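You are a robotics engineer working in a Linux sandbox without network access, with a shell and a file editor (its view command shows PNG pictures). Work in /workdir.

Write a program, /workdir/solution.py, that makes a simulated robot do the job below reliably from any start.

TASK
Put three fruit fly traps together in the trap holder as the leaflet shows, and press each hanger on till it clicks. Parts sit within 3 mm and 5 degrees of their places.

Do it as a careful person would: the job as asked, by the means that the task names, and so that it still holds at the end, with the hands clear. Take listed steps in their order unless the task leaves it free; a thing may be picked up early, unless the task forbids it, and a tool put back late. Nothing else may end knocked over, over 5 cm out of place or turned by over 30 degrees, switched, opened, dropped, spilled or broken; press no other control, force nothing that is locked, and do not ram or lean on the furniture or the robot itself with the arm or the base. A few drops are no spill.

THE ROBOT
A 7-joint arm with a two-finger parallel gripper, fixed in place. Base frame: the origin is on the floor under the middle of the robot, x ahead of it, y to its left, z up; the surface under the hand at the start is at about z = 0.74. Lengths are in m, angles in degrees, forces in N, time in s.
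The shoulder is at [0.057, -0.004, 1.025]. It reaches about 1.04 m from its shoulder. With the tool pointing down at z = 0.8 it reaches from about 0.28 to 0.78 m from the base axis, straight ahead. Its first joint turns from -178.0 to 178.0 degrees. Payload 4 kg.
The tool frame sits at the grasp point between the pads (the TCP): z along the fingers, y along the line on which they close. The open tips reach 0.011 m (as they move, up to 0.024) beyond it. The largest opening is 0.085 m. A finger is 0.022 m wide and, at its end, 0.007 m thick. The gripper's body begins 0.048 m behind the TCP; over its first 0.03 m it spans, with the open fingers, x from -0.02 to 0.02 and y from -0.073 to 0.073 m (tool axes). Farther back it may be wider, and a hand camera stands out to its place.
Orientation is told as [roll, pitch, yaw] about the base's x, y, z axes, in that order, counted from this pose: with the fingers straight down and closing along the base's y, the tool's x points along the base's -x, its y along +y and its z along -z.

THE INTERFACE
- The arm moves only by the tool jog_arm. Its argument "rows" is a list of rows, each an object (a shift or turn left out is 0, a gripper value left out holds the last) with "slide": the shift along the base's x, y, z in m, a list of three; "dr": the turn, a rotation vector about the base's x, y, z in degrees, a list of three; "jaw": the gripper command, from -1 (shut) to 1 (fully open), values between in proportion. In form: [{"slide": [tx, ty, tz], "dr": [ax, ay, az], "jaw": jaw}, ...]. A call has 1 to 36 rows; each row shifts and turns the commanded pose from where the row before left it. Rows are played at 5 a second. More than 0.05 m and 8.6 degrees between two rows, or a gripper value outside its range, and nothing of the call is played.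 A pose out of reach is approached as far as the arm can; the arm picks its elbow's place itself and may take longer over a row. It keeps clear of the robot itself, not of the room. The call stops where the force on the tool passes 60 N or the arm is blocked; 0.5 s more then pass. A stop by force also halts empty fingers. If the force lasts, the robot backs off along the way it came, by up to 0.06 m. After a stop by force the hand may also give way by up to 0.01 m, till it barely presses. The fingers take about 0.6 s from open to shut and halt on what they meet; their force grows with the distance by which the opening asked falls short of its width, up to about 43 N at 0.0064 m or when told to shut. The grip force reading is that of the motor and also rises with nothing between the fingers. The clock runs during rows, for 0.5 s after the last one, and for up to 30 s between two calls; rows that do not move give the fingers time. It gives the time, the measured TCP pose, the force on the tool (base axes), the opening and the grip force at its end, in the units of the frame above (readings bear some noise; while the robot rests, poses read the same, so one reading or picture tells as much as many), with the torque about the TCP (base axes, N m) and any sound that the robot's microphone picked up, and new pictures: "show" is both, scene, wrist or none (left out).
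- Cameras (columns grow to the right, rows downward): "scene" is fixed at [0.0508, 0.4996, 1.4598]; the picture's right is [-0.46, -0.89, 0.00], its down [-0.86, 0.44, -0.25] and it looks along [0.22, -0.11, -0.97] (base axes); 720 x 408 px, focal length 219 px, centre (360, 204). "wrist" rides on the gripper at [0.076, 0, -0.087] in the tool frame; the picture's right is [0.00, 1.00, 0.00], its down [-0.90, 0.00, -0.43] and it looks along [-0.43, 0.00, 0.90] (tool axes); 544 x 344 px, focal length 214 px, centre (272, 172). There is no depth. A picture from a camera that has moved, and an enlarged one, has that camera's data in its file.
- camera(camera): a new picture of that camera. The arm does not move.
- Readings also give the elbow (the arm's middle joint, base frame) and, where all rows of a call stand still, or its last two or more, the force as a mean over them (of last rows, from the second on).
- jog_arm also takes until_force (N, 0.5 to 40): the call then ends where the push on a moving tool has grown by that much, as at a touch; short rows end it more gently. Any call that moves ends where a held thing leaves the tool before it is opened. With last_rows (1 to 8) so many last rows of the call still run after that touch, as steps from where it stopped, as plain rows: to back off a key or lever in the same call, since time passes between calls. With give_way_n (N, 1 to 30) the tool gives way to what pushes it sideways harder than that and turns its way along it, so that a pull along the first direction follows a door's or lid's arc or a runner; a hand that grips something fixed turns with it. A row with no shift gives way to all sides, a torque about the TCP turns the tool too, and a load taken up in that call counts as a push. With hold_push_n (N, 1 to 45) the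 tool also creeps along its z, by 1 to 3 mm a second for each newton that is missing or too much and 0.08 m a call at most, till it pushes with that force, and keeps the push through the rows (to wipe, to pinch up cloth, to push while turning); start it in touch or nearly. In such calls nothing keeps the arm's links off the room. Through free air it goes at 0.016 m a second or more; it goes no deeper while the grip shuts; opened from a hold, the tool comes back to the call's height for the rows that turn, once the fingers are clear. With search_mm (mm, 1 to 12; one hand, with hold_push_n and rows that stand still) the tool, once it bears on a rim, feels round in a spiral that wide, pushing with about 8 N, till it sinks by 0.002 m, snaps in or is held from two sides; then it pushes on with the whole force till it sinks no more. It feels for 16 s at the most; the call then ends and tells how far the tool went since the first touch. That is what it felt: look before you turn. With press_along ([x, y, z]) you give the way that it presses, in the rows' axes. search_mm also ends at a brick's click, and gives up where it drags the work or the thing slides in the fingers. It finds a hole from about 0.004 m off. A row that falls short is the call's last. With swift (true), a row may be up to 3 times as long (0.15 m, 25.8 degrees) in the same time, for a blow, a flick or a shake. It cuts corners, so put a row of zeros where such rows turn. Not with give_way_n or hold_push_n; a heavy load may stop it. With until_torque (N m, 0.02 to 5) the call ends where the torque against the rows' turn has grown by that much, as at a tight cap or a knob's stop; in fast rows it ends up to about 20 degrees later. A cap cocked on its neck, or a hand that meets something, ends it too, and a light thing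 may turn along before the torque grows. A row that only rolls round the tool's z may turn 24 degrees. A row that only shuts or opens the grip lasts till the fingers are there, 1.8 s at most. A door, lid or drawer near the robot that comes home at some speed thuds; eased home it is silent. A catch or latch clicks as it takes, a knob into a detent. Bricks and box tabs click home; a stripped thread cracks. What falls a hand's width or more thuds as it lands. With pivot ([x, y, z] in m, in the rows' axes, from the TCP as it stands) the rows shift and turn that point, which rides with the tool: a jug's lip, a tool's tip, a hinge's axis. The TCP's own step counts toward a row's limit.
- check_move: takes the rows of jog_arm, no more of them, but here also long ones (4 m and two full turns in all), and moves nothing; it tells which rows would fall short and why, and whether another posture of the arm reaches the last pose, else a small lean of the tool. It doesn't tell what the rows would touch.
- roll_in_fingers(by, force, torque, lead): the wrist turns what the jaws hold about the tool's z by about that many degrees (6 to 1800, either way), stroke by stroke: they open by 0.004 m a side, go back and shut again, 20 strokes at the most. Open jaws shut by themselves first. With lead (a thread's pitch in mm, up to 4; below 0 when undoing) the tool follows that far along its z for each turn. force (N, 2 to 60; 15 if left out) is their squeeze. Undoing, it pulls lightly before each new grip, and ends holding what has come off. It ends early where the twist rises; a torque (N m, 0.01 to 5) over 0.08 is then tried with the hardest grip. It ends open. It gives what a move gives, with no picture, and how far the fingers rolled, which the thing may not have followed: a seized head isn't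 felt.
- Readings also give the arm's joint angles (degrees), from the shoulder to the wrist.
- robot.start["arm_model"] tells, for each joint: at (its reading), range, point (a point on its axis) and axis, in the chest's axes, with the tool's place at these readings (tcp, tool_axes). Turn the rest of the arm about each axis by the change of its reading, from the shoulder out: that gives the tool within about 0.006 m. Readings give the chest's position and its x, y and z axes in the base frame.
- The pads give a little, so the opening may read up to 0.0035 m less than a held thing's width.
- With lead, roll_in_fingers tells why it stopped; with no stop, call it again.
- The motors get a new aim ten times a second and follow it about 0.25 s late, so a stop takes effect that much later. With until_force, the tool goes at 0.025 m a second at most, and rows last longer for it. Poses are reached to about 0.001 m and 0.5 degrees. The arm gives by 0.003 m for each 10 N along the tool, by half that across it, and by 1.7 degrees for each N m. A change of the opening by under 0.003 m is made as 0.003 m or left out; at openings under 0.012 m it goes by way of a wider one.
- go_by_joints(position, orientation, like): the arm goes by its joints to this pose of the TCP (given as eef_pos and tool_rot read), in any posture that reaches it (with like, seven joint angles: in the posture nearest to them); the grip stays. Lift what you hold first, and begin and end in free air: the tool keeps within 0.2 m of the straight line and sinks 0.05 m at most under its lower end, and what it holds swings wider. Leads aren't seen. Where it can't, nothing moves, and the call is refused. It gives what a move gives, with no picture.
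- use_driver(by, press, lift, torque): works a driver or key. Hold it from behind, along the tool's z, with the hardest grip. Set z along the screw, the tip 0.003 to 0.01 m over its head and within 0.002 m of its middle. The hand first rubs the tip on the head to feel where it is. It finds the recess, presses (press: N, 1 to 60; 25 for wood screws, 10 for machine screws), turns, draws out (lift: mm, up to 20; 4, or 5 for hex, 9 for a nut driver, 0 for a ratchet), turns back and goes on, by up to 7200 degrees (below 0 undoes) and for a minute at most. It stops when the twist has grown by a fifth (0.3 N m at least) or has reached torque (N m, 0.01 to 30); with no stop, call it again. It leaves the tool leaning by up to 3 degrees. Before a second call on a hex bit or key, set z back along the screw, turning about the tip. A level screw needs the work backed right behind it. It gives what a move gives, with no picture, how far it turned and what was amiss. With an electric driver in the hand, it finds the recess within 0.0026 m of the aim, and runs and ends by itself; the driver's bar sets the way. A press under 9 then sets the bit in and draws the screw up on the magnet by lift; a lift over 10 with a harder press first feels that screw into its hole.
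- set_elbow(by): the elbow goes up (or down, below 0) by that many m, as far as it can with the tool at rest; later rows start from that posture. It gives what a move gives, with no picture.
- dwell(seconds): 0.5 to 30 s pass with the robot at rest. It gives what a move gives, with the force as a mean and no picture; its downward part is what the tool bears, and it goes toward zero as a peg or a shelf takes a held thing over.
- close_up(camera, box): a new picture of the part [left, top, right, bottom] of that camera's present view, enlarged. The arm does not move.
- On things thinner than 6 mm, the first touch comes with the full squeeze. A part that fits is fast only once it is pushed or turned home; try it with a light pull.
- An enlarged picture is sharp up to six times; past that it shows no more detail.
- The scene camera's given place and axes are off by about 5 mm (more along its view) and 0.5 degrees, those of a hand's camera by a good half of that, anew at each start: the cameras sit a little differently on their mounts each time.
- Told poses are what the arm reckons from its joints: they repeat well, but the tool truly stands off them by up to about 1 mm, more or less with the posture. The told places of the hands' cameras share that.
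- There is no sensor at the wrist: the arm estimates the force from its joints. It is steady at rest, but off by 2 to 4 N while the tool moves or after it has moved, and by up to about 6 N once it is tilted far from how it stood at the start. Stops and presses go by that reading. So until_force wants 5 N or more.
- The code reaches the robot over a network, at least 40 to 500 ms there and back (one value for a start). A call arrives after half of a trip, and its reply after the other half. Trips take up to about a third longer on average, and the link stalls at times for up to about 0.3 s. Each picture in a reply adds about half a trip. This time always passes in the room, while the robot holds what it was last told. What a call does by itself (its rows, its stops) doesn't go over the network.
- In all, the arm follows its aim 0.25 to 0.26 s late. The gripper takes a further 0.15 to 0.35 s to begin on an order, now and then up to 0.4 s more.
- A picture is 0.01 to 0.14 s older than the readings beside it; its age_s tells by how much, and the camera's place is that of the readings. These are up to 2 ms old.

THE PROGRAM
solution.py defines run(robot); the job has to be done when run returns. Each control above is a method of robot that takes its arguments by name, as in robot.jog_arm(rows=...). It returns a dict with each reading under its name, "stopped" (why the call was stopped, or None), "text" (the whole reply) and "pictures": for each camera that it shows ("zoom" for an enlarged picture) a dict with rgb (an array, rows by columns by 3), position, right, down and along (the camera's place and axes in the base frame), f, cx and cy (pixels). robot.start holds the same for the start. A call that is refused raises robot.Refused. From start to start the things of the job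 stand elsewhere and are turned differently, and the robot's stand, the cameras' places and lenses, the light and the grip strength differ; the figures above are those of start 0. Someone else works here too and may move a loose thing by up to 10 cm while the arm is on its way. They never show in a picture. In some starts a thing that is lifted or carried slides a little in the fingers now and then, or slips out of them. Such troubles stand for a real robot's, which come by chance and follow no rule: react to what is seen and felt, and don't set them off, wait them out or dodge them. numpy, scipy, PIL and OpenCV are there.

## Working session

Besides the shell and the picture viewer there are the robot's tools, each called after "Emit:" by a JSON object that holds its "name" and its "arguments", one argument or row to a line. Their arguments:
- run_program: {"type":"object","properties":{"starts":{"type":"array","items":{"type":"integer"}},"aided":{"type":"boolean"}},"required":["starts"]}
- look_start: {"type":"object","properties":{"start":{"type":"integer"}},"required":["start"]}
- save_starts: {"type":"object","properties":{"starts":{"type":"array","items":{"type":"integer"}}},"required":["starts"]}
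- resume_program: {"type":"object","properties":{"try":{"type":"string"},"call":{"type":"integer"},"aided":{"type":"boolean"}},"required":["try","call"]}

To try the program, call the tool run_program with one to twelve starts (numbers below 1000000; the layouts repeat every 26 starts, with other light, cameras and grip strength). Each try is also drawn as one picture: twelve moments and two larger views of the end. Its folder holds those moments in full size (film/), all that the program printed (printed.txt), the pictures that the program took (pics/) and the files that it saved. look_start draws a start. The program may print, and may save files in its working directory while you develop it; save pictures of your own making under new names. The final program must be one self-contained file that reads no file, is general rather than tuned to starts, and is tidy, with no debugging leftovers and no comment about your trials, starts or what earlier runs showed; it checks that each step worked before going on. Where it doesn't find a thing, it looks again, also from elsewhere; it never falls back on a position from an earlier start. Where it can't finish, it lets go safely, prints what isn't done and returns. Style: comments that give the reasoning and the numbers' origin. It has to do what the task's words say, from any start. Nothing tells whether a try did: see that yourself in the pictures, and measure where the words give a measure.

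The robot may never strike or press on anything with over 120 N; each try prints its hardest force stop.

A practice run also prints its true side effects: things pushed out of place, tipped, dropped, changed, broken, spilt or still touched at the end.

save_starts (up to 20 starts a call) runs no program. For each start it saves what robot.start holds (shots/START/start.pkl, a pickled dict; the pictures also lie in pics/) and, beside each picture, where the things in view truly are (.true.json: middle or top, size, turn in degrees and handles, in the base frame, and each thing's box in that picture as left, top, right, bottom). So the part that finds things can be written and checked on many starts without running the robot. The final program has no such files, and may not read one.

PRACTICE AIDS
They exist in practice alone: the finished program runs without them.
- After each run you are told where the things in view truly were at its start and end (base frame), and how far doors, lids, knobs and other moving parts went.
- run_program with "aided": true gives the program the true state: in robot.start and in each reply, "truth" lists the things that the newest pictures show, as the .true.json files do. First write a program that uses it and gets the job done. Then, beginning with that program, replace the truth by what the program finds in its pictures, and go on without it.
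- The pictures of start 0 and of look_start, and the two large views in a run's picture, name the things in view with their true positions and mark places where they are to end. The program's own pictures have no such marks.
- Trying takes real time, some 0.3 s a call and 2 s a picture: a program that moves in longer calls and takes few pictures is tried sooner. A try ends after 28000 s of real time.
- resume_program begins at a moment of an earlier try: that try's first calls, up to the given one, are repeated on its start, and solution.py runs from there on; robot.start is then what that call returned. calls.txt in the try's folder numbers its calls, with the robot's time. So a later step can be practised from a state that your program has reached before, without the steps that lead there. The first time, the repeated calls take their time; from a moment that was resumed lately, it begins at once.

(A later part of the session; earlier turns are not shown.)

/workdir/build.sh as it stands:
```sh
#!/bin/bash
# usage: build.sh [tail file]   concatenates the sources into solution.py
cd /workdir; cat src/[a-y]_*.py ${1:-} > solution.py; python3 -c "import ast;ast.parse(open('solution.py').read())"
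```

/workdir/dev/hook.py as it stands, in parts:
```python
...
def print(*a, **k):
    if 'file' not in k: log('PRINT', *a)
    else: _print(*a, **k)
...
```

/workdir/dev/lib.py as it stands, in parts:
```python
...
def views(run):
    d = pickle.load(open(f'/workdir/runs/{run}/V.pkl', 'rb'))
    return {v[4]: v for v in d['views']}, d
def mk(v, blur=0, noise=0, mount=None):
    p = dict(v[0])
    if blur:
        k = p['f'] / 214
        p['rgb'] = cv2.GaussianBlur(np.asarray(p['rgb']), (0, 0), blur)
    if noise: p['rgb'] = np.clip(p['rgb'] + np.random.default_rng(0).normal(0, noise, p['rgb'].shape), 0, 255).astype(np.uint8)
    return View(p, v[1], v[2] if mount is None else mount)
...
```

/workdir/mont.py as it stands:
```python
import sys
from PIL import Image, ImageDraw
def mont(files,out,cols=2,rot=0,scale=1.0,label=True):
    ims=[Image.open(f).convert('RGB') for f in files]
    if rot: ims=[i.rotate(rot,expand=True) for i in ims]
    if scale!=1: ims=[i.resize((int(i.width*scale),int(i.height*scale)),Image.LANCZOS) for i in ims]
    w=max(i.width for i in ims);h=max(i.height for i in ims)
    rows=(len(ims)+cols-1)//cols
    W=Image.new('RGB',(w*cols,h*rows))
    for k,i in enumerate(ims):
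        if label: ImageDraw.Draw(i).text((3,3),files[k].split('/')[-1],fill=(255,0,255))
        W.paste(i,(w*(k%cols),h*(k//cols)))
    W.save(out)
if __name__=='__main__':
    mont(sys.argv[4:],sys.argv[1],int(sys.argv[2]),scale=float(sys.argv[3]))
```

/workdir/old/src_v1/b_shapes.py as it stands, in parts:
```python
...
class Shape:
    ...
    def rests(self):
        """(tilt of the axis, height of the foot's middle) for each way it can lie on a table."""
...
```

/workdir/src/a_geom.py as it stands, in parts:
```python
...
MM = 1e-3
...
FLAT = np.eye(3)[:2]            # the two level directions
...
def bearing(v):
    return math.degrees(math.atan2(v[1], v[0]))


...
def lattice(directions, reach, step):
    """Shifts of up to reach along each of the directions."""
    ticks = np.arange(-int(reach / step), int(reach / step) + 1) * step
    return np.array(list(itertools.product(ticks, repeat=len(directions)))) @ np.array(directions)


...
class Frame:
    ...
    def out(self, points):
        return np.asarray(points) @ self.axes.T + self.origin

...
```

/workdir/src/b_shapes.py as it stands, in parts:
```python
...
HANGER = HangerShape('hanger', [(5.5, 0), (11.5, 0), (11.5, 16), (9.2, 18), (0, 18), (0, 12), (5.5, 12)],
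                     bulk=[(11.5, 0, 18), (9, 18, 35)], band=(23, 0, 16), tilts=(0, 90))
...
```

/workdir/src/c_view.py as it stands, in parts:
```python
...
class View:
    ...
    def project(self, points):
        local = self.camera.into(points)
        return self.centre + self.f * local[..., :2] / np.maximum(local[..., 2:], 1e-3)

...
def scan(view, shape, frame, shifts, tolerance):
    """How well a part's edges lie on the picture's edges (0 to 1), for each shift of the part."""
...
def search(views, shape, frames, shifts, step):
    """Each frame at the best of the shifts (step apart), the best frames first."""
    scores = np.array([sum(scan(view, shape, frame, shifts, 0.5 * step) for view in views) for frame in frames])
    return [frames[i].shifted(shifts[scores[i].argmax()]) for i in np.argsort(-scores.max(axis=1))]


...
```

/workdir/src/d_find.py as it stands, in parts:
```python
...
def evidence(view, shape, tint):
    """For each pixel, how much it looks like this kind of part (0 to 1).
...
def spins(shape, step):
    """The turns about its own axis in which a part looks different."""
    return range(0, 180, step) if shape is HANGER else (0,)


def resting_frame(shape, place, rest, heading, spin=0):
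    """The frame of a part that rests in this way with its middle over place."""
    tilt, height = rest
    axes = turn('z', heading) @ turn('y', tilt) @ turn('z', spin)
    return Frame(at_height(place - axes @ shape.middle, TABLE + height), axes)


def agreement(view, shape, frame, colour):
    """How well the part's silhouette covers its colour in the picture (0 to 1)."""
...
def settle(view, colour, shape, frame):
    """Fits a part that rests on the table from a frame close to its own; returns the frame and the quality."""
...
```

```bash
cd /workdir && cat dev/hook.py dev/kin.py dev/lib.py dev/u9.py dev/u11.py dev/u10.py; ls; ls -d runs/* tries/* 2>/dev/null | tail -30
```

```text
# ======== development hooks (never in the final file)
import pickle, time, traceback, sys, io, zlib
from PIL import Image
np.set_printoptions(precision=1, suppress=True, linewidth=200)
LOG = open('log.txt', 'w'); DBG = {'n': 0, 'job': None, 'views': [], 'k': 0, 'inject': None}
P_DROP, P_HARD, P_SKEW = DEV_SETTINGS
def log(*a):
    j = DBG['job']; print(f"[{j.arm.reply['time_s']:.0f}]" if j else '', *a, file=LOG, flush=True)
_print = print
def print(*a, **k):
    if 'file' not in k: log('PRINT', *a)
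    else: _print(*a, **k)
def truth_err(shape, frame):
    T = [t for t in DBG.get('truth', []) if shape.name.replace('stem', 'bowl') in t['name']]
    if not T: return ''
    mid = frame.out([0, 0, shape.height / 2]); t = min(T, key=lambda t: np.linalg.norm(mid - t['centre']))
    return f"err{(mid - t['centre']) * 1e3} tilt {frame.tilt:.1f}/{t['tilt']}" + (f" yaw {bearing(frame.axes[:, 0]):.1f}/{t['yaw']}" if shape is HANGER else '')
def draw(view, fits):
    im = view.rgb.copy()
    for s, f in fits:
        p, _ = view.edges_of(s, f, 2.5 * MM)
        for x, y in np.round(view.project(f.out(p))).astype(int): im[y:y + 1, x:x + 1] = (255, 0, 255)
    Image.fromarray(im).save(f"o{view.n:03d}.jpg", quality=92)
_View = View.__init__
def vinit(self, picture, opening=None, mount=None):
    _View(self, picture, opening, mount); DBG['n'] += 1; self.n = DBG['n']; self.fits = []
    DBG['views'].append(({k: picture[k] for k in ('rgb', 'position', 'right', 'down', 'along', 'f', 'cx', 'cy')}, opening, mount, DBG.get('truth'), self.n))
View.__init__ = vinit
_refine = refine
def refine(views, shape, frame, *a, **k):
    f, found = _refine(views, shape, frame, *a, **k)
    who = sys._getframe(1).f_code.co_name; view = views[0]
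    if who in ('admit', 'fit', 'confirm'):
        log(f'  v{view.n} {who} {shape.name} found {found:.2f} moved{(f.origin - frame.origin) * 1e3}', truth_err(shape, f)); draw(view, [(shape, f)])
    elif who == '<genexpr>' and sys._getframe(2).f_code.co_name == 'gauge': DBG['gauge'] = DBG.get('gauge', [])[-1:] + [(view, found)]
    return f, found
_gauge = Job.gauge
def gauge(self):
    f0 = self.held.frame; DBG['gauge'] = []
    try: _gauge(self)
    finally:
        if DBG.get('gauge') and self.holding():
            view = DBG['gauge'][0][0]; f = self.held.frame; s = self.held.shape
            log(f"  v{view.n} gauge {s.name} found {[round(g[1], 2) for g in DBG['gauge']]} moved{(f.origin - f0.origin) * 1e3} {np.degrees(np.arccos(min(1, f.axis @ f0.axis))):.1f}deg o{self.arm.opening * 1e3:.1f} g{self.arm.reply['grip_force']}", truth_err(s, view.tool @ f)); draw(view, [(s, view.tool @ f)])
Job.gauge = gauge
_identify = Eyes.identify
def identify(self, view, shape, *a, **k):
    t, q = _identify(self, view, shape, *a, **k); f = t.frame
    if view.f > 230 or q > .3 and DBG.get('verbose'): log(f'  v{view.n} identify {shape.name} q{q:.2f} at{self.scene.holder.into(t.middle)[:2] * 100}', truth_err(shape, f))
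    if view.f > 230: draw(view, [(shape, f)])
    return t, q
Eyes.identify = identify
_confirm = Eyes.confirm
def confirm(self, t):
    f0 = t.frame; ok = _confirm(self, t)
    log(f'  confirm {t.shape.name} {ok} moved{(t.frame.origin - f0.origin) * 1e3}', truth_err(t.shape, t.frame)); return ok
Eyes.confirm = confirm
_locate = locate
def locate(views, colours, shape, place):
    t0 = time.process_time(); fits = _locate(views, colours, shape, place); f, q = best_of(fits); sc = DBG['job'].scene
    log(f'  v{views[0].n}-{views[-1].n} LOCATE {shape.name} place{place * 1e3} q{q:.2f} at{sc.holder.into(f.out(shape.middle)) * 100} ok{sc.possible(Thing(shape, f))}', truth_err(shape, f), f'cpu{time.process_time() - t0:.0f}')
    for v in views: draw(v, [(shape, f)])
    pickle.dump((shape.name, place, [v.n for v in views], dump_scene(sc)), open(f'L{views[0].n:03d}.pkl', 'wb'))
    return fits
def dump_scene(sc):
    F = lambda f: f and (f.origin, f.axes)
    return dict(holder=F(sc.holder), leaflet=F(sc.leaflet), outline=sc.outline, loose=[(t.shape.name, F(t.frame)) for t in sc.loose], traps=[[(t.shape.name, F(t.frame)) for t in tr] for tr in sc.traps])
_survey = Eyes.survey
def survey(self):
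    log(f"#{DBG['k']} survey"); _survey(self)
    log(f"#{DBG['k']} surveyed; missing", [s.name for s in self.scene.missing()]); pickle.dump(dump_scene(self.scene), open(f"S{DBG['k']:03d}.pkl", 'wb'))
Eyes.survey = survey
class Spy:
    def __init__(self, robot): self.r = robot; self.start = robot.start; self.Refused = robot.Refused
    def __getattr__(self, name):
        def call(**kw):
            inj, j = DBG['inject'], DBG['job']
            if name == 'jog_arm' and inj and j.held and 'until_force' not in kw:
                who = [f.name for f in traceback.extract_stack()]; n = len(kw['rows'])
                if inj[0] == 'hard' and 'fit' in who and 'travel' not in who: inj = ('rows', int(inj[1] * (n - 3)))
                if inj[0] == 'rows':
                    if inj[1] < n:
                        rows = [dict(r) for r in kw['rows'][:inj[1] + 4]]; rows[inj[1]]['jaw'] = min(1, 2 * (j.plan.hold.width + .012) / .085 - 1)
                        self.r.jog_arm(rows=rows); out = self.r.jog_arm(rows=[{'jaw': j.arm.jaw}] * 4); DBG['k'] += 2
                        out['stopped'] = 'the held thing left the tool (injected)'; DBG['inject'] = None
                        log(f"  #{DBG['k']} INJECTED DROP at{j.scene.holder.into(out['eef_pos']) * 100}"); return out
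                    DBG['inject'] = ('rows', inj[1] - n)
            out = getattr(self.r, name)(**kw); DBG['k'] += 1
            if out.get('pictures') and 'truth' in out: DBG['truth'] = out['truth']
            if name == 'jog_arm' and (out['stopped'] or 'reach' in out['text'] or 'heard' in out):
                log(f"  #{DBG['k']} n{len(kw['rows'])} stop={str(out['stopped'])[:60]} at{j.scene.holder.into(out['eef_pos']) * 100 if j.scene else ''} F{np.array(out['force'])} o{out['opening'] * 1e3:.1f}", out.get('heard', ''))
                if out['stopped'] or 'reach' in out['text']: print(DBG['k'], out['text'][:2500], file=open('texts.txt', 'a'))
            return out
        return call
def traced(cls, name, show):
    f = getattr(cls, name)
    def g(self, *a, **k):
        log(f"#{DBG.get('k')} {name}", show(self, *a))
        return f(self, *a, **k)
    setattr(cls, name, g)
def pl(j, t, P):
    h = P.hold; r = DBG['rng']; DBG['inject'] = None
    if r.random() < P_DROP and P.source is not P.target: DBG['inject'] = ('hard', r.random()) if r.random() < P_HARD and P.target.frame.origin[2] > TABLE + .011 and P.target.frame.tilt < 1 else ('rows', int(r.integers(5, 35)))
    return f"{h.shape.name} at{j.scene.holder.into(t.middle) * 100} tilt{t.frame.tilt:.0f} c{P.cost:.2f} p{h.pitch} tw{h.twist:.0f} pl{h.play * 1e3:.0f} h{h.height * 1e3:.1f} i{h.inset * 1e3:.0f} take(sw{j.arm.swing(P.take):.0f} l{P.take.lean:.0f} r{P.take.roll:.0f}) leave(sw{j.arm.swing(P.leave):.0f} l{P.leave.lean:.0f}) to{j.scene.holder.into(P.target.frame.origin) * 100} tilt{P.target.frame.tilt:.0f}"
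traced(Job, 'grip', pl)
traced(Job, 'press_from_above', lambda j, r: r)
traced(Job, 'straighten', lambda j, r: (r, j.fault(r)))
traced(Job, 'free_hand', lambda j: f'holding {j.holding()} o{j.arm.opening * 1e3:.1f}')
_route = Scene.route
def route(self, goal, opening, held=None):
    t0 = time.process_time(); way = _route(self, goal, opening, held)
    if held or way is None: log('  route', way and f'z{way[0].tcp[2]:.2f} r{self.arm.radius(self.arm.aim.tcp):.2f}>{self.arm.radius(way[0].tcp):.2f}>{self.arm.radius(way[1].tcp):.2f}>{self.arm.radius(goal.tcp):.2f} z{goal.tcp[2]:.2f}', f'cpu{time.process_time() - t0:.1f}')
    return way
Scene.route = route
_placing = Job.placing
def placing(self, target, align=False):
    if P_SKEW and sys._getframe(1).f_code.co_name == 'fit' and DBG['rng'].random() < P_SKEW:
        d = level(DBG['rng'].uniform(0, 360)) * (2.8 if self.held.shape is BOWL else 4) * MM * (self.held.shape is not HANGER)
        target = target.turned(turn('z', 15), target.origin).shifted(d); log('  SKEWED', d * 1e3)
    return _placing(self, target, align)
Job.placing = placing
_press = Job.press
def press(self):
    if P_SKEW and self.held and DBG['rng'].random() < .5: return log('  PRESS SKIPPED')
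    z0 = self.arm.pose.tcp[2]; _press(self); log(f'  pressed: clicked {self.arm.catch} sank {(z0 - self.arm.pose.tcp[2]) * 1e3:.1f} F{self.arm.push:.1f}')
Job.press = press
_run, _init = run, Job.__init__
def init(self, robot): _init(self, robot); DBG['job'] = self
Job.__init__ = init
def run(robot):
    t0, c0 = time.time(), time.process_time()
    DBG['rng'] = np.random.default_rng(zlib.crc32(robot.start['pictures']['wrist']['rgb'].tobytes()))
    try: _run(Spy(robot))
    except Exception: log(traceback.format_exc()); _print(traceback.format_exc()[-400:])
    log('end', f'real {time.time() - t0:.0f} cpu {time.process_time() - c0:.0f}')
    j = DBG['job']
    pickle.dump({'views': DBG['views'], 'tint': j.eyes.tint, 'scene': j.scene and dump_scene(j.scene)}, open('V.pkl', 'wb'))
"""Kinematic dry run of the planner with perfect sight. usage: kin.py first count p_fallen"""
from lib import *
import traceback, time, io, contextlib
St = pickle.load(open('/workdir/shots/0/start.pkl', 'rb'))
L = pickle.load(open('/workdir/dev/layouts.pkl', 'rb'))
class Refused(Exception): pass
class R:
    start = St; Refused = Refused
    def __init__(s): s.t = 0; s.o = .085; s.worst = 0; s.minroom = 1
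    def jog_arm(s, rows, **k):
        j = s.job; f = j.arm.aim.frame
        for r in rows:
            f = Frame(f.origin + r['slide'], rotvec(np.radians(r['dr'])) @ f.axes); s.t += .2 if 'until_force' not in k else max(.2, np.linalg.norm(r['slide']) / .025)
            P = Pose.of(f); st = j.arm.strain(P)
            if st > s.worst and s.t > 8: s.worst = st; s.where = ([x.name for x in traceback.extract_stack()][-6:-2], f'r{j.arm.radius(P.tcp):.2f} z{P.tcp[2]:.2f} sw{j.arm.swing(P):.0f} l{P.lean:.0f} ro{P.roll:.0f}')
        s.t += .8; jaw = rows[0]['jaw']; s.o = (jaw + 1) / 2 * .085 if jaw > -1 else s.width
        return dict(St, eef_pos=f.origin, tool_rot=Rotation.from_matrix(f.axes * [-1, 1, -1]).as_euler('xyz', degrees=True), opening=s.o, stopped=None, text='', force=[0, 0, 0], **{'joint angles': [0] * 7})
class E(Eyes):
    def confirm(s, t): return True
    def close_look(s, *a): return None
    def look(s, *a): return None
    def explore(s): pass
    def survey(s):
        s.job.mishaps += 1
        for t in s.job.lost:
            if t not in s.scene.loose: s.scene.loose.append(t)
        s.job.lost = []
    def admit(s, v, shape, ring): s.scene.traps[ring].append(Thing(shape, s.scene.seat(shape, ring))); return True
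class J(Job):
    def gauge(s): pass
    def press(s): s.arm.catch = True
    def grip(s, t, p):
        s.arm.robot.width = p.hold.width; h = p.hold
        s.log.append(f"{h.shape.name} at{s.scene.holder.into(t.middle)[:2] * 100} tilt{t.frame.tilt:.0f} hd{wrap(bearing(t.frame.axis) - bearing(s.scene.holder.axes[:, 0])):.0f} c{p.cost:.2f} p{h.pitch} tw{h.twist} pl{h.play * 1e3:.0f} h{h.height * 1e3:.1f} i{h.inset * 1e3:.0f} take(sw{s.arm.swing(p.take):.0f} l{p.take.lean:.0f} r{p.take.roll:.0f}) leave(sw{s.arm.swing(p.leave):.0f} l{p.leave.lean:.0f}) to{s.scene.holder.into(p.target.frame.origin) * 100} tilt{p.target.frame.tilt:.0f}")
        s.costs.append(p.cost); super().grip(t, p)
S.refine = lambda views, shape, frame, *a: (frame, 1.0)
def gap(a, b): return cKDTree(a).query(b)[0].min()
def layout(rng, arm, fallen):
    d = list(L.values())[rng.integers(len(L))]; sc = scene_of(d, arm); sc.loose = []
    pool = [(Frame(*e['holder']).into(f[0])) for e in L.values() for _, f in e['loose']]
    for shape in (BOWL, DOME, CAGE, PLUG, HANGER):
        for _ in range(3):
            down = rng.random() < fallen
            while True:
                p = sc.holder.out(pool[rng.integers(len(pool))] + np.r_[rng.normal(0, .03, 2), 0])
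                if down and rng.random() < .6: p = sc.holder.out([rng.uniform(-.25, .25), rng.uniform(-.15, .15), 0])
                rest = shape.rests[rng.integers(len(shape.rests)) if down else int(shape is HANGER)]
                t = Thing(shape, resting_frame(shape, p, rest, rng.uniform(0, 360), rng.uniform(0, 180)))
                others = np.concatenate([o.points for o in sc.loose] + [sc.fixed])
                if sc.vacant(t.middle, shape) and inside(sc.outline, t.points).min() > .01 and .27 < arm.radius(t.middle) < .86 and abs(arm.azimuth(t.middle)) < 97 and gap(others[:, :2], t.points[:, :2]) > .002 and (down or not sc.loose or gap(others[:-len(sc.fixed), :2], t.points[:, :2]) > GAP): break
            sc.loose.append(t)
    return sc
GAP = .02
def one(seed, fallen, verbose=False):
    rng = np.random.default_rng(seed); r = R(); j = r.job = J(r); j.eyes = E(r, j.arm); j.eyes.job = j; j.log, j.costs, j.mishaps, j.lost = [], [], 0, []
    sc = j.eyes.scene = layout(rng, j.arm, fallen); t0 = time.process_time(); out = io.StringIO()
    with contextlib.redirect_stdout(out): j.do()
    text = out.getvalue().strip(); ok = 'All three' in text
    print(seed, 'OK' if ok else 'FAIL', f'grips {len(j.log)} mishaps {j.mishaps} maxcost {max(j.costs):.1f} t{r.t:.0f} cpu{time.process_time() - t0:.0f} strain{r.worst:.2f}', r.where if r.worst > 1.02 else '', '' if ok and not j.mishaps else text.replace('\n', ' | ')[:300], flush=True)
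    if not ok: print('    left', [(t.shape.name, (sc.holder.into(t.middle)[:2] * 100).round(1).tolist(), round(t.frame.tilt), round(wrap(bearing(t.frame.axis) - bearing(sc.holder.axes[:, 0]))), round(j.arm.radius(t.middle), 2)) for t in sc.loose][:6], 'leaflet', sc.holder.into(sc.leaflet.origin)[:2] * 100)
    if verbose: print('\n'.join(j.log))
    return j
if __name__ == '__main__':
    a, n, fallen = int(sys.argv[1]), int(sys.argv[2]), float(sys.argv[3])
    for seed in range(a, a + n): one(seed, fallen, n == 1)
import sys, pickle, re, glob, numpy as np
sys.path.insert(0, '/workdir')
import solution as S
from solution import *
np.set_printoptions(precision=2, suppress=True, linewidth=200)
SH = {s.name: s for s in ORDER}
def views(run):
    d = pickle.load(open(f'/workdir/runs/{run}/V.pkl', 'rb'))
    return {v[4]: v for v in d['views']}, d
def mk(v, blur=0, noise=0, mount=None):
    p = dict(v[0])
    if blur:
        k = p['f'] / 214
        p['rgb'] = cv2.GaussianBlur(np.asarray(p['rgb']), (0, 0), blur)
    if noise: p['rgb'] = np.clip(p['rgb'] + np.random.default_rng(0).normal(0, noise, p['rgb'].shape), 0, 255).astype(np.uint8)
    return View(p, v[1], v[2] if mount is None else mount)
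def lines(run, pat):
    return [l for l in open(f'/workdir/runs/{run}/log.txt') if re.search(pat, l)]
def vnum(l): return int(re.search(r' v(\d+)', l).group(1))
def scene_of(d, arm=None):
    F = lambda f: f and Frame(*f)
    sc = Scene(arm, F(d['holder']), F(d['leaflet']), d['outline'])
    sc.loose = [Thing(SH[n], F(f)) for n, f in d['loose']]
    sc.traps = [[Thing(SH[n], F(f)) for n, f in tr] for tr in d['traps']]
    return sc
RUNS16 = [f'016_start{s}' for s in (1, 2, 3, 4, 5, 7, 8, 9, 10, 11, 12, 26)]
from kin import *
import importlib.util
seed, fallen = int(sys.argv[1]), float(sys.argv[2])
rng = np.random.default_rng(seed); r = R(); j = r.job = J(r); sc = j.eyes.scene = layout(rng, j.arm, fallen)
x, y = float(sys.argv[3]), float(sys.argv[4])
t = min(sc.loose, key=lambda t: np.linalg.norm(sc.holder.into(t.middle)[:2] * 100 - [x, y]))
cloud = sc.cloud(sc.loose); site = Site(t.level); seen = set()
print(j.arm.upper, j.arm.fore, j.arm.wrist)
for h in holds(t.shape):
    for c, spin in sc.approaches(h, site):
        hand = h.hand(site.frame, spin); P = Pose.of(hand)
        key = (h.pitch, h.twist, h.inset, h.play, spin)
        if key in seen: continue
        seen.add(key)
        print(key, 'c%.2f' % c, 'l%.0f r%.0f' % (P.lean, P.roll), 'height %.1f %.1f' % (hand_height(hand, h.width) * 1e3, hand_height(hand, h.opening) * 1e3), 'room', np.array([hand_room(cloud, hand.shifted(by), h.opening) for by in (0 * UP, -.03 * hand.axis, .03 * UP)]) * 1e3)
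from kin import *
_route = Scene.route; seen = []
def route(self, goal, opening, held=None):
    w = _route(self, goal, opening, held)
    if w is None and len(seen) < 2:
        seen.append(1); a = self.arm
        D = lambda p: f'r{a.radius(p.tcp):.2f} az{a.azimuth(p.tcp):.0f} z{p.tcp[2]:.3f} sw{a.swing(p):.0f} l{p.lean:.0f} ro{p.roll:.0f} at{self.holder.into(p.tcp)[:2] * 100} strain{a.strain(p):.2f} room{hand_room(self.cloud(), p.frame, opening) * 1e3:.0f} edge{inside(self.outline, p.tcp):.3f}'
        print('NOWAY', held and held.shape.name, D(a.aim), '->', D(goal), [x.name for x in traceback.extract_stack()][-6:-1], file=sys.stderr)
    return w
Scene.route = route
one(int(sys.argv[1]), float(sys.argv[2]))
from lib import *
from PIL import Image
ims=[]
for run, n in (('024_start3',68),('024_start3',77),('024_start60',77),('024_start60',75),('024_start8',71),('024_start8',69),('024_start11',63),('024_start11',61)):
    V,d=views(run); v=mk(V[n]); T=[t for t in V[n][3] if 'hanger' in t['name'] and t['centre'][2]>.8]
    t=min(T,key=lambda t: np.linalg.norm(v.project(np.array(t['centre']))-v.size/2))
    c=v.project(np.array(t['centre'])+[0,0,.006]).astype(int)
    im=np.asarray(Image.open(f'../runs/{run}/o{n:03d}.jpg'))[max(0,c[1]-70):c[1]+70, c[0]-70:c[0]+70]
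    im=np.clip((im/255.)**.6*255,0,255).astype(np.uint8)
    ims.append(cv2.resize(im,(420,420),interpolation=cv2.INTER_CUBIC)); print(run,n,t['yaw'],v.scale(np.array(t['centre']))/1e3, bearing(v.tool.axes[:,0]))
Image.fromarray(np.vstack([np.hstack(ims[:4]),np.hstack(ims[4:])])).save('../m1.png')
build.sh
dev
devbuild.sh
lib0.py
log.txt
m1.png
m2.png
mont.py
o000.jpg
old
pics
runs
shots
solution.py
src
start0
t
runs/015_start0
runs/016_start1
runs/016_start10
runs/016_start11
runs/016_start12
runs/016_start2
runs/016_start26
runs/016_start3
runs/016_start4
runs/016_start5
runs/016_start7
runs/016_start8
runs/016_start9
runs/017_start8
runs/018_start4
runs/019_start4
runs/020_start8
runs/023_start4
runs/024_start11
runs/024_start12
runs/024_start2
runs/024_start27
runs/024_start3
runs/024_start31
runs/024_start32
runs/024_start36
runs/024_start4
runs/024_start52
runs/024_start60
runs/024_start8
```

```bash
cd /workdir && grep -n -B3 -A25 'v77 ' runs/024_start52/log.txt | cut -c1-220 | head -80; ls runs/024_start52 | head -100 | tr '\n' ' '
```

```text
125-[740]   confirm hanger True moved[-0.3  0.1  0.2] err[ 0.2 18.3 -0.6] tilt 90.4/90 yaw -7.8/0.0
126-[740] #317 grip hanger at[39.2 -2.8  1.1] tilt90 c0.44 p-90 tw0 pl14 h6.5 i9 take(sw-107 l0 r0) leave(sw-16 l0) to[41.1 -2.9  1.1] tilt90
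127-[752]   route z0.79 r0.63>0.63>0.64>0.64 z0.81 cpu0.0
128:[756]   v77 gauge hanger found [0.75, 0.55] moved[-0.9  0.7 -0.4] 1.9deg o23.2 g40.5 err[-19.3  -0.   -0.7] tilt 90.1/90 yaw 86.2/88.0
129-[771]   v78 identify hanger q0.58 at[40.8 -3.4] err[-7.2 -1.8  6.5] tilt 0.0/90 yaw 16.7/91.0
130-[771]   confirm hanger True moved[ 0.9 -0.8 -0. ] err[-18.   -1.6   0.5] tilt 90.0/90 yaw 93.1/91.0
131-[771] #330 grip hanger at[40.1 -4.   1.1] tilt90 c1.58 p-40 tw0 pl14 h6.5 i2 take(sw-16 l50 r0) leave(sw-68 l-40) to[ 42.  -14.    0.4] tilt0
132-[782]   route z0.79 r0.62>0.62>0.56>0.56 z0.81 cpu0.0
133-[788]   v79 gauge hanger found [0.63, 0.6] moved[ 0.8 -0.2  0.2] 0.9deg o22.7 g40.8 err[ 0.   0.8 18.7] tilt 0.7/180 yaw 120.7/-28.0
134-[790]   #339 n5 stop=stopped in row 4: the force on the tool changed by as much a at[ 43.4 -14.3   4.2] F[ 2.9 -1.2  0.7] o22.7 
135-[791] PRINT Looking again, since the hanger did not get down to the table.
136-[791] #339 free_hand holding True o22.7
137-[791]   route z0.80 r0.56>0.56>0.62>0.62 z0.81 cpu0.1
138-[798]   v80 gauge hanger found [0.38, 0.5] moved[ 3.5  0.2 -2.9] 8.7deg o22.7 g40.6 err[-18.5  -1.7   1. ] tilt 98.6/90 yaw -2.9/91.0
139-[806] #346 survey
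140-[859]   v87 identify hanger q0.70 at[40.6 -3. ] err[-0.2 -0.8 -0.5] tilt 90.0/90 yaw 89.9/90.0
141-[859] #361 surveyed; missing []
142-[867]   v88 identify hanger q0.76 at[40.6 -2.9] err[ 0.1 -0.8 -0.6] tilt 90.0/90 yaw 90.3/90.0
143-[867]   confirm hanger True moved[ 0.3 -0.1 -0. ] err[ 0.1 -0.8 -0.6] tilt 90.0/90 yaw 90.3/90.0
144-[867] #363 grip hanger at[40.6 -2.9  1.1] tilt90 c0.44 p90 tw0 pl14 h6.5 i9 take(sw-16 l0 r0) leave(sw-107 l0) to[38.9 -2.9  1.1] tilt90
145-[879]   route z0.79 r0.63>0.63>0.63>0.63 z0.81 cpu0.0
146-[883]   v89 gauge hanger found [0.75, 0.7] moved[-0.7  0.1  0.3] 1.0deg o22.7 g40.4 err[ 0.1 -0.  -0.5] tilt 89.9/90 yaw -0.7/0.0
147-[894]   v90 identify hanger q0.80 at[39.9 -4.2] err[-0.6 -0.4  0. ] tilt 90.0/90 yaw 0.5/1.0
148-[894]   confirm hanger True moved[-1.9 -0.6 -0.5] err[-0.6 -0.4  0. ] tilt 90.0/90 yaw 0.5/1.0
149-[894] #375 grip hanger at[39.9 -4.2  1.1] tilt90 c1.68 p50 tw0 pl14 h7.5 i2 take(sw-105 l-40 r0) leave(sw-48 l50) to[ 36.  -10.    0.4] tilt0
150-[906]   route z0.79 r0.63>0.63>0.55>0.55 z0.81 cpu0.0
151-[914]   v91 gauge hanger found [0.98, 0.56] moved[-0.7  0.3  0.2] 0.4deg o22.7 g40.9 err[ 0.5 -1.  -0.5] tilt 0.4/0 yaw 111.6/112.0
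152-[925]   v92 identify hanger q0.84 at[ 35.8 -10.2] err[-0.5 -0.6  0.4] tilt 0.0/0 yaw 108.4/111.0
153-[925]   confirm hanger True moved[-2.9  0.2 -0.1] err[-0.5 -0.6  0.4] tilt 0.0/0 yaw 108.4/111.0
S361.pkl V.pkl calls.txt film film.png log.txt o012.jpg o013.jpg o014.jpg o015.jpg o016.jpg o017.jpg o018.jpg o019.jpg o020.jpg o021.jpg o022.jpg o023.jpg o024.jpg o025.jpg o026.jpg o027.jpg o028.jpg o029.jpg o030.jpg o031.jpg o032.jpg o033.jpg o034.jpg o035.jpg o036.jpg o037.jpg o038.jpg o039.jpg o040.jpg o041.jpg o042.jpg o043.jpg o044.jpg o045.jpg o046.jpg o047.jpg o048.jpg o049.jpg o050.jpg o051.jpg o052.jpg o053.jpg o054.jpg o055.jpg o056.jpg o057.jpg o058.jpg o059.jpg o060.jpg o061.jpg o062.jpg o063.jpg o064.jpg o065.jpg o066.jpg o067.jpg o068.jpg o069.jpg o070.jpg o071.jpg o072.jpg o073.jpg o074.jpg o075.jpg o076.jpg o077.jpg o078.jpg o079.jpg o080.jpg o087.jpg o088.jpg o089.jpg o090.jpg o091.jpg o092.jpg o093.jpg o094.jpg o095.jpg o096.jpg o097.jpg pics printed.txt solution.py texts.txt 
```

```bash
cd /workdir && for s in 2 3 4 8 11 12 27 31 32 36 52 60; do echo "== $s"; grep -E 'PRINT|^\[[0-9]+\] end' runs/024_start$s/log.txt | cut -c1-160; done
```

```text
== 2
[462] PRINT Looking again, since the plug is no longer where it was.
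[641] PRINT Looking again, since a free move ended early: stopped in row 15: the held thing left the tool; the commanded pose is now the measured one.
[970] PRINT All three traps are together, and each hanger has clicked.
[970] end real 2489 cpu 178
== 3
[859] PRINT Leaving a step undone, since the hand cannot get at a hanger.
[897] PRINT Trap 3 is not done: it lacks its hanger.
[897] end real 2397 cpu 299
== 4
[710] PRINT Looking again, since a free move ended early: stopped in row 9: the held thing left the tool; the commanded pose is now the measured one.
[779] PRINT Looking again, since a free move ended early: stopped in row 6: the held thing left the tool; the commanded pose is now the measured one.
[979] PRINT All three traps are together, and each hanger has clicked.
[979] end real 2623 cpu 273
== 8
[843] PRINT All three traps are together, and each hanger has clicked.
[843] end real 2089 cpu 144
== 11
[756] PRINT All three traps are together, and each hanger has clicked.
[756] end real 1866 cpu 129
== 12
[867] PRINT All three traps are together, and each hanger has clicked.
[867] end real 2051 cpu 128
== 27
[802] PRINT All three traps are together, and each hanger has clicked.
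[802] end real 2109 cpu 149
== 31
[353] PRINT Looking again, since the jaws did not close on the plug as they should.
[842] PRINT All three traps are together, and each hanger has clicked.
[842] end real 2072 cpu 157
== 32
[940] PRINT All three traps are together, and each hanger has clicked.
[940] end real 2251 cpu 169
== 36
[557] PRINT Looking again, since the hand cannot get at the hanger as it lies.
[954] PRINT All three traps are together, and each hanger has clicked.
[954] end real 2431 cpu 188
== 52
[791] PRINT Looking again, since the hanger did not get down to the table.
[983] PRINT All three traps are together, and each hanger has clicked.
[983] end real 2368 cpu 175
== 60
[379] PRINT Looking again, since the cage is no longer where it was.
[851] PRINT Looking again, since a free move ended early: stopped in row 16: the held thing left the tool; the commanded pose is now the measured one.
[1162] PRINT All three traps are together, and each hanger has clicked.
[1162] end real 2717 cpu 224
```

```bash
cd /workdir && sed -n 116,126p runs/024_start52/log.txt | cut -c1-220; python3 mont.py m1.png 3 1 runs/024_start52/o07{4,5,6,7,8,9}.jpg
```

```text
[692]   v72 admit hanger found 0.91 moved[ 0.2  0.2 -0.8] err[ 1.1  0.2 -0.3] tilt 0.0/0 yaw -45.5/-44.0
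[704]   v73 identify hanger q0.76 at[40.9 -2.5] err[-0.6 -1.5  0.3] tilt 90.0/90 yaw -105.3/-16.0
[704]   confirm hanger True moved[ 0.5 -0.9 -0.1] err[-0.6 -1.5  0.3] tilt 90.0/90 yaw -105.3/-16.0
[704] #302 grip hanger at[40.9 -2.5  1.1] tilt90 c0.44 p90 tw0 pl14 h6.5 i9 take(sw-32 l0 r0) leave(sw-107 l0) to[38.9 -2.9  1.1] tilt90
[717]   route z0.79 r0.64>0.64>0.63>0.63 z0.81 cpu0.0
[722]   v74 gauge hanger found [0.91, 0.85] moved[0.  0.4 0.4] 0.2deg o22.7 g40.7 err[-0.5 -0.  -0.8] tilt 90.1/90 yaw 169.1/2.0
[733]   v75 identify hanger q0.79 at[39.2 -2.8] err[ 0.4 18.2 -0.6] tilt 90.0/90 yaw 179.7/0.0
[733]   confirm hanger True moved[  3.1 -17.   -0.1] err[ 0.4 18.2 -0.6] tilt 90.0/90 yaw 179.7/0.0
[740]   v76 identify hanger q0.70 at[39.2 -2.8] err[ 0.2 18.3 -0.6] tilt 90.4/90 yaw -7.8/0.0
[740]   confirm hanger True moved[-0.3  0.1  0.2] err[ 0.2 18.3 -0.6] tilt 90.4/90 yaw -7.8/0.0
[740] #317 grip hanger at[39.2 -2.8  1.1] tilt90 c0.44 p-90 tw0 pl14 h6.5 i9 take(sw-107 l0 r0) leave(sw-16 l0) to[41.1 -2.9  1.1] tilt90
```

View /workdir/m1.png

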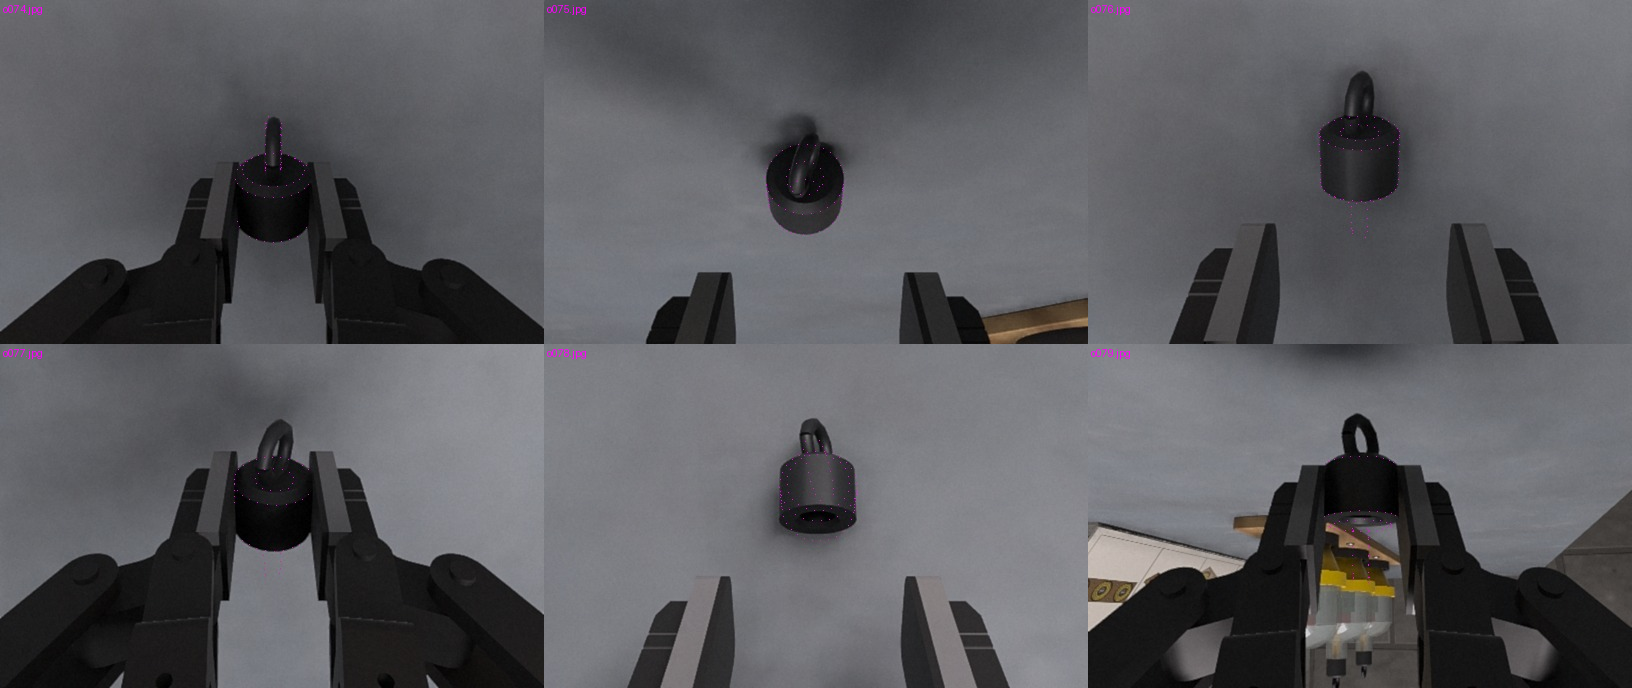

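```bash
cd /workdir && ./build.sh && cat > dev/u12.py <<'E'
from lib import *
V,d=views('024_start52'); tint=d['tint']
for n in (75,76,78):
    v=mk(V[n]); T=[t for t in V[n][3] if 'hanger' in t['name'] and t['centre'][2]<.77]
    t=min(T,key=lambda t: np.linalg.norm(v.project(np.array(t['centre']))-v.size/2)); print(t)
    col=evidence(v,HANGER,tint); c=np.array(t['centre'])
    for off in ([0,0,0],):
      place=c+off; rest=HANGER.rests[1]; step=1.5*MM; shifts=lattice(FLAT,.01,step)
      for headings in np.arange(0,360,15).reshape(4,-1):
        frames=[resting_frame(HANGER,place,rest,h,s) for h in headings for s in spins(HANGER,45)]
        f=search([v],HANGER,frames,shifts,step)[0]; sc=scan(v,HANGER,f,np.zeros((1,3)),.75*MM)
        g,q=settle(v,col,HANGER,f)
        print(n,headings[0],'scan',sc,'hd %.0f'%bearing(g.axis),'q%.2f'%q,'agree %.2f'%agreement(v,HANGER,g,col),(g.out([0,0,HANGER.height/2])-c)*1e3, (g.out(HANGER.middle)-c)*1e3)
print(HANGER.middle)
E
cd dev && OMP_NUM_THREADS=1 python3 u12.py
```

```text
{'name': 'trap hanger', 'centre': [0.674, 0.174, 0.752], 'size': [0.023, 0.023, 0.035], 'yaw': 0.0, 'tilt': 90, 'foot_top_z': [0.737, 0.766]}
75 0 scan [0.6] hd 80 q0.56 agree 0.72 [ 1.45 11.77 -0.48] [ 1.09  9.72 -0.48]
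75 90 scan [0.67] hd 89 q0.60 agree 0.74 [ 0.37 10.23 -0.61] [ 0.33  8.15 -0.61]
75 180 scan [0.7] hd -102 q0.59 agree 0.70 [-2.83 -0.31 -0.59] [-2.39  1.73 -0.59]
75 270 scan [0.74] hd -90 q0.78 agree 0.75 [ 0.3  -0.83 -0.64] [ 0.31  1.25 -0.64]
{'name': 'trap hanger', 'centre': [0.674, 0.174, 0.752], 'size': [0.023, 0.023, 0.035], 'yaw': 0.0, 'tilt': 90, 'foot_top_z': [0.737, 0.766]}
76 0 scan [0.39] hd 13 q0.38 agree 0.51 [ 6.63  9.45 -0.49] [ 4.6   8.98 -0.5 ]
76 90 scan [0.38] hd 168 q0.37 agree 0.52 [-6.72  9.26 -0.48] [-4.68  8.83 -0.49]
76 180 scan [0.55] hd -100 q0.56 agree 0.66 [-2.21 -0.14 -0.5 ] [-1.84  1.92 -0.49]
76 270 scan [0.67] hd -92 q0.73 agree 0.71 [-0.18 -0.5  -0.58] [-0.12  1.59 -0.58]
{'name': 'trap hanger', 'centre': [0.688, 0.177, 0.751], 'size': [0.023, 0.023, 0.035], 'yaw': 91.0, 'tilt': 90, 'foot_top_z': [0.736, 0.767]}
78 0 scan [0.75] hd 0 q0.70 agree 0.69 [ 1.04 -1.49  0.44] [-1.05 -1.51  0.44]
78 90 scan [0.4] hd 89 q0.40 agree 0.41 [-8.2  10.67  0.51] [-8.22  8.58  0.51]
78 180 scan [0.38] hd -148 q0.38 agree 0.47 [-5.86 -2.62  0.5 ] [-4.09 -1.51  0.5 ]
78 270 scan [0.56] hd -12 q0.56 agree 0.61 [ 0.05 -3.29  0.52] [-1.99 -2.84  0.51]
[0.   0.   0.02]
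```

```bash
cd /workdir && for s in 2 3 4 8 11 12 27 31 32 36 52 60; do echo "== $s"; grep -E 'admit hanger|gauge hanger.*/[0-3] yaw|straighten' runs/024_start$s/log.txt | sed -E 's/moved\[[^]]*\]//; s/ o2.*err/ err/' | cut -c1-120 | awk '{print $2,$3,$(NF-2),$NF}' | tr '\n' ';'; echo; done
```

```text
== 2
v80 gauge 0.2/0 178.4/-7.0;v82 gauge 0.1/0 -46.2/-60.0;v84 admit 0.0/0 122.3/-59.0;#323 straighten along holder");v85 gauge 0.2/0 121.2/-59.0;v86 admit 0.0/0 -47.0/-45.0;v88 gauge 0.4/0 50.2/53.0;v90 gauge 0.2/0 136.0/137.0;v92 admit 0.0/0 -43.2/137.0;v94 gauge 0.6/0 -76.9/106.0;v96 gauge 0.1/0 135.5/136.0;v98 admit 0.0/0 -45.6/136.0;
== 3
v64 gauge 1.4/0 60.6/59.0;v66 gauge 0.4/0 137.1/140.0;v68 admit 0.0/0 -44.9/138.0;v73 gauge 0.1/0 146.5/-20.0;v75 gauge 0.4/0 136.4/-46.0;v77 admit 0.0/0 -43.2/-47.0;
== 4
v62 gauge 1.0/1 83.2/-103.0;v64 gauge 0.4/0 133.5/-46.0;v66 admit 0.0/0 -45.7/-45.0;v68 gauge 0.3/0 15.4/9.0;v70 gauge 0.4/0 133.6/133.0;v72 admit 0.0/0 -46.4/135.0;v93 admit 0.0/0 -45.4/135.0;v99 gauge 1.8/2 64.7/63.0;v101 gauge 0.4/0 -44.3/-44.0;v103 admit 0.0/0 -43.2/-45.0;
== 8
v13 gauge 0.4/0 0.1/179.0;v63 gauge 0.3/0 -45.3/135.0;v65 admit 0.0/0 -44.6/135.0;v67 gauge 0.3/0 125.4/-71.0;v69 gauge 2.1/0 130.3/-56.0;v71 admit 0.0/0 -48.3/-52.0;#297 straighten along holder");v72 gauge 0.1/0 -50.9/-52.0;v73 admit 0.0/0 -45.6/-46.0;v77 gauge 1.1/0 130.7/-56.0;v79 gauge 0.3/0 134.9/-46.0;v81 admit 0.0/0 -45.4/-45.0;
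== 11
v59 gauge 0.6/0 -106.3/60.0;v61 gauge 0.4/0 131.5/117.0;v63 admit 0.0/0 121.3/120.0;#244 straighten along holder");v64 gauge 0.2/0 120.9/120.0;v65 admit 0.0/0 -47.2/134.0;v67 gauge 0.3/0 -179.0/-1.0;v69 gauge 0.2/0 134.8/-47.0;v71 admit 0.0/0 -46.1/-47.0;v75 gauge 1.0/0 -87.2/79.0;v77 gauge 0.2/0 134.0/133.0;v79 admit 0.0/0 -47.1/134.0;
== 12
v59 gauge 0.3/0 -89.0/89.0;v61 gauge 0.2/0 89.2/88.0;v63 admit 0.0/0 -89.3/89.0;v65 gauge 0.1/0 -14.8/164.0;v67 gauge 0.3/0 89.4/88.0;v69 admit 0.0/0 -88.1/89.0;v73 gauge 1.4/2 -59.5/-52.0;v75 gauge 0.4/0 88.4/-93.0;v77 admit 0.0/0 -92.7/-91.0;
== 27
v58 gauge 0.2/0 150.7/-29.0;v60 gauge 0.3/0 134.1/-46.0;v62 admit 0.0/0 -44.8/-45.0;v66 gauge 0.6/0 -155.2/27.0;v68 gauge 0.6/1 133.3/-47.0;v70 admit 0.0/0 -45.4/-45.0;v74 gauge 1.2/0 -9.4/179.0;v76 gauge 0.1/0 -45.6/135.0;v78 admit 0.0/0 -45.7/135.0;
== 31
v68 gauge 0.2/0 150.8/-31.0;v70 gauge 0.2/0 135.0/-47.0;v72 admit 0.0/0 -44.7/-47.0;v74 gauge 0.8/0 -75.8/104.0;v76 gauge 0.3/0 133.9/134.0;v78 admit 0.0/0 -46.2/135.0;#306 straighten of ring');v79 gauge 0.3/0 -46.1/135.0;v80 admit 0.0/0 -45.5/137.0;v84 gauge 0.7/0 -124.1/70.0;v86 gauge 0.5/0 134.9/137.0;v88 admit 0.0/0 -45.2/137.0;#366 straighten of ring');v89 gauge 0.3/0 -44.6/137.0;v90 admit 0.0/0 -45.5/136.0;
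== 32
v59 gauge 0.6/0 -166.7/15.0;v61 gauge 0.4/0 -90.3/91.0;v63 admit 0.0/0 -91.1/91.0;v67 gauge 0.7/0 -174.6/4.0;v69 gauge 0.2/0 -91.8/88.0;v71 admit 0.0/0 -92.6/89.0;v76 gauge 0.7/1 -117.1/-119.0;v78 gauge 0.3/0 -91.8/-93.0;v80 admit 0.0/0 -88.4/-91.0;#345 straighten of ring');v81 gauge 0.2/0 -89.9/-91.0;v82 admit 0.0/0 -88.3/-91.0;
== 36
v59 gauge 14.2/1 62.9/-158.0;v68 gauge 0.8/1 90.6/-121.0;v71 gauge 0.1/0 89.7/-91.0;v73 admit 0.0/0 -90.2/-91.0;v77 gauge 0.6/0 -95.9/77.0;v79 gauge 0.3/0 89.8/89.0;v81 admit 0.0/0 -88.6/89.0;v85 gauge 0.2/0 91.7/-88.0;v87 gauge 0.5/0 90.0/-91.0;v89 admit 0.0/0 -89.8/-91.0;#384 straighten of ring');v90 gauge 0.1/0 -90.4/-91.0;v91 admit 0.0/0 -90.1/-90.0;
== 52
v60 gauge 0.3/0 -46.1/134.0;v62 gauge 0.3/0 134.2/-46.0;v64 admit 0.0/0 -45.5/-46.0;v68 gauge 0.4/1 121.8/-45.0;v70 gauge 0.1/0 135.6/-44.0;v72 admit 0.0/0 -45.5/-44.0;v91 gauge 0.4/0 111.6/112.0;v93 gauge 0.3/1 136.7/138.0;v95 admit 0.0/0 -42.0/136.0;#410 straighten along holder");v96 gauge 0.3/0 -42.9/136.0;v97 admit 0.0/0 -44.8/134.0;
== 60
v17 gauge 0.4/0 -15.7/164.0;v75 gauge 0.5/0 136.7/153.0;v77 admit 0.0/0 -15.3/152.0;#281 straighten of ring');v78 gauge 0.3/0 -16.5/152.0;v79 admit 0.0/0 124.1/123.0;#290 straighten along holder");v80 gauge 0.4/0 124.4/123.0;v81 admit 0.0/0 -48.3/134.0;#299 straighten along holder");v82 gauge 0.4/0 -47.9/134.0;v83 admit 0.0/0 -46.3/136.0;v85 gauge 0.3/0 144.5/-33.0;v97 gauge 1.3/0 139.8/-33.0;v99 gauge 0.5/0 135.8/-43.0;v101 admit 0.0/0 -46.7/-43.0;v105 gauge 0.4/0 -169.6/11.0;v107 gauge 0.4/0 135.5/-46.0;v109 admit 0.0/0 -43.3/-47.0;
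```

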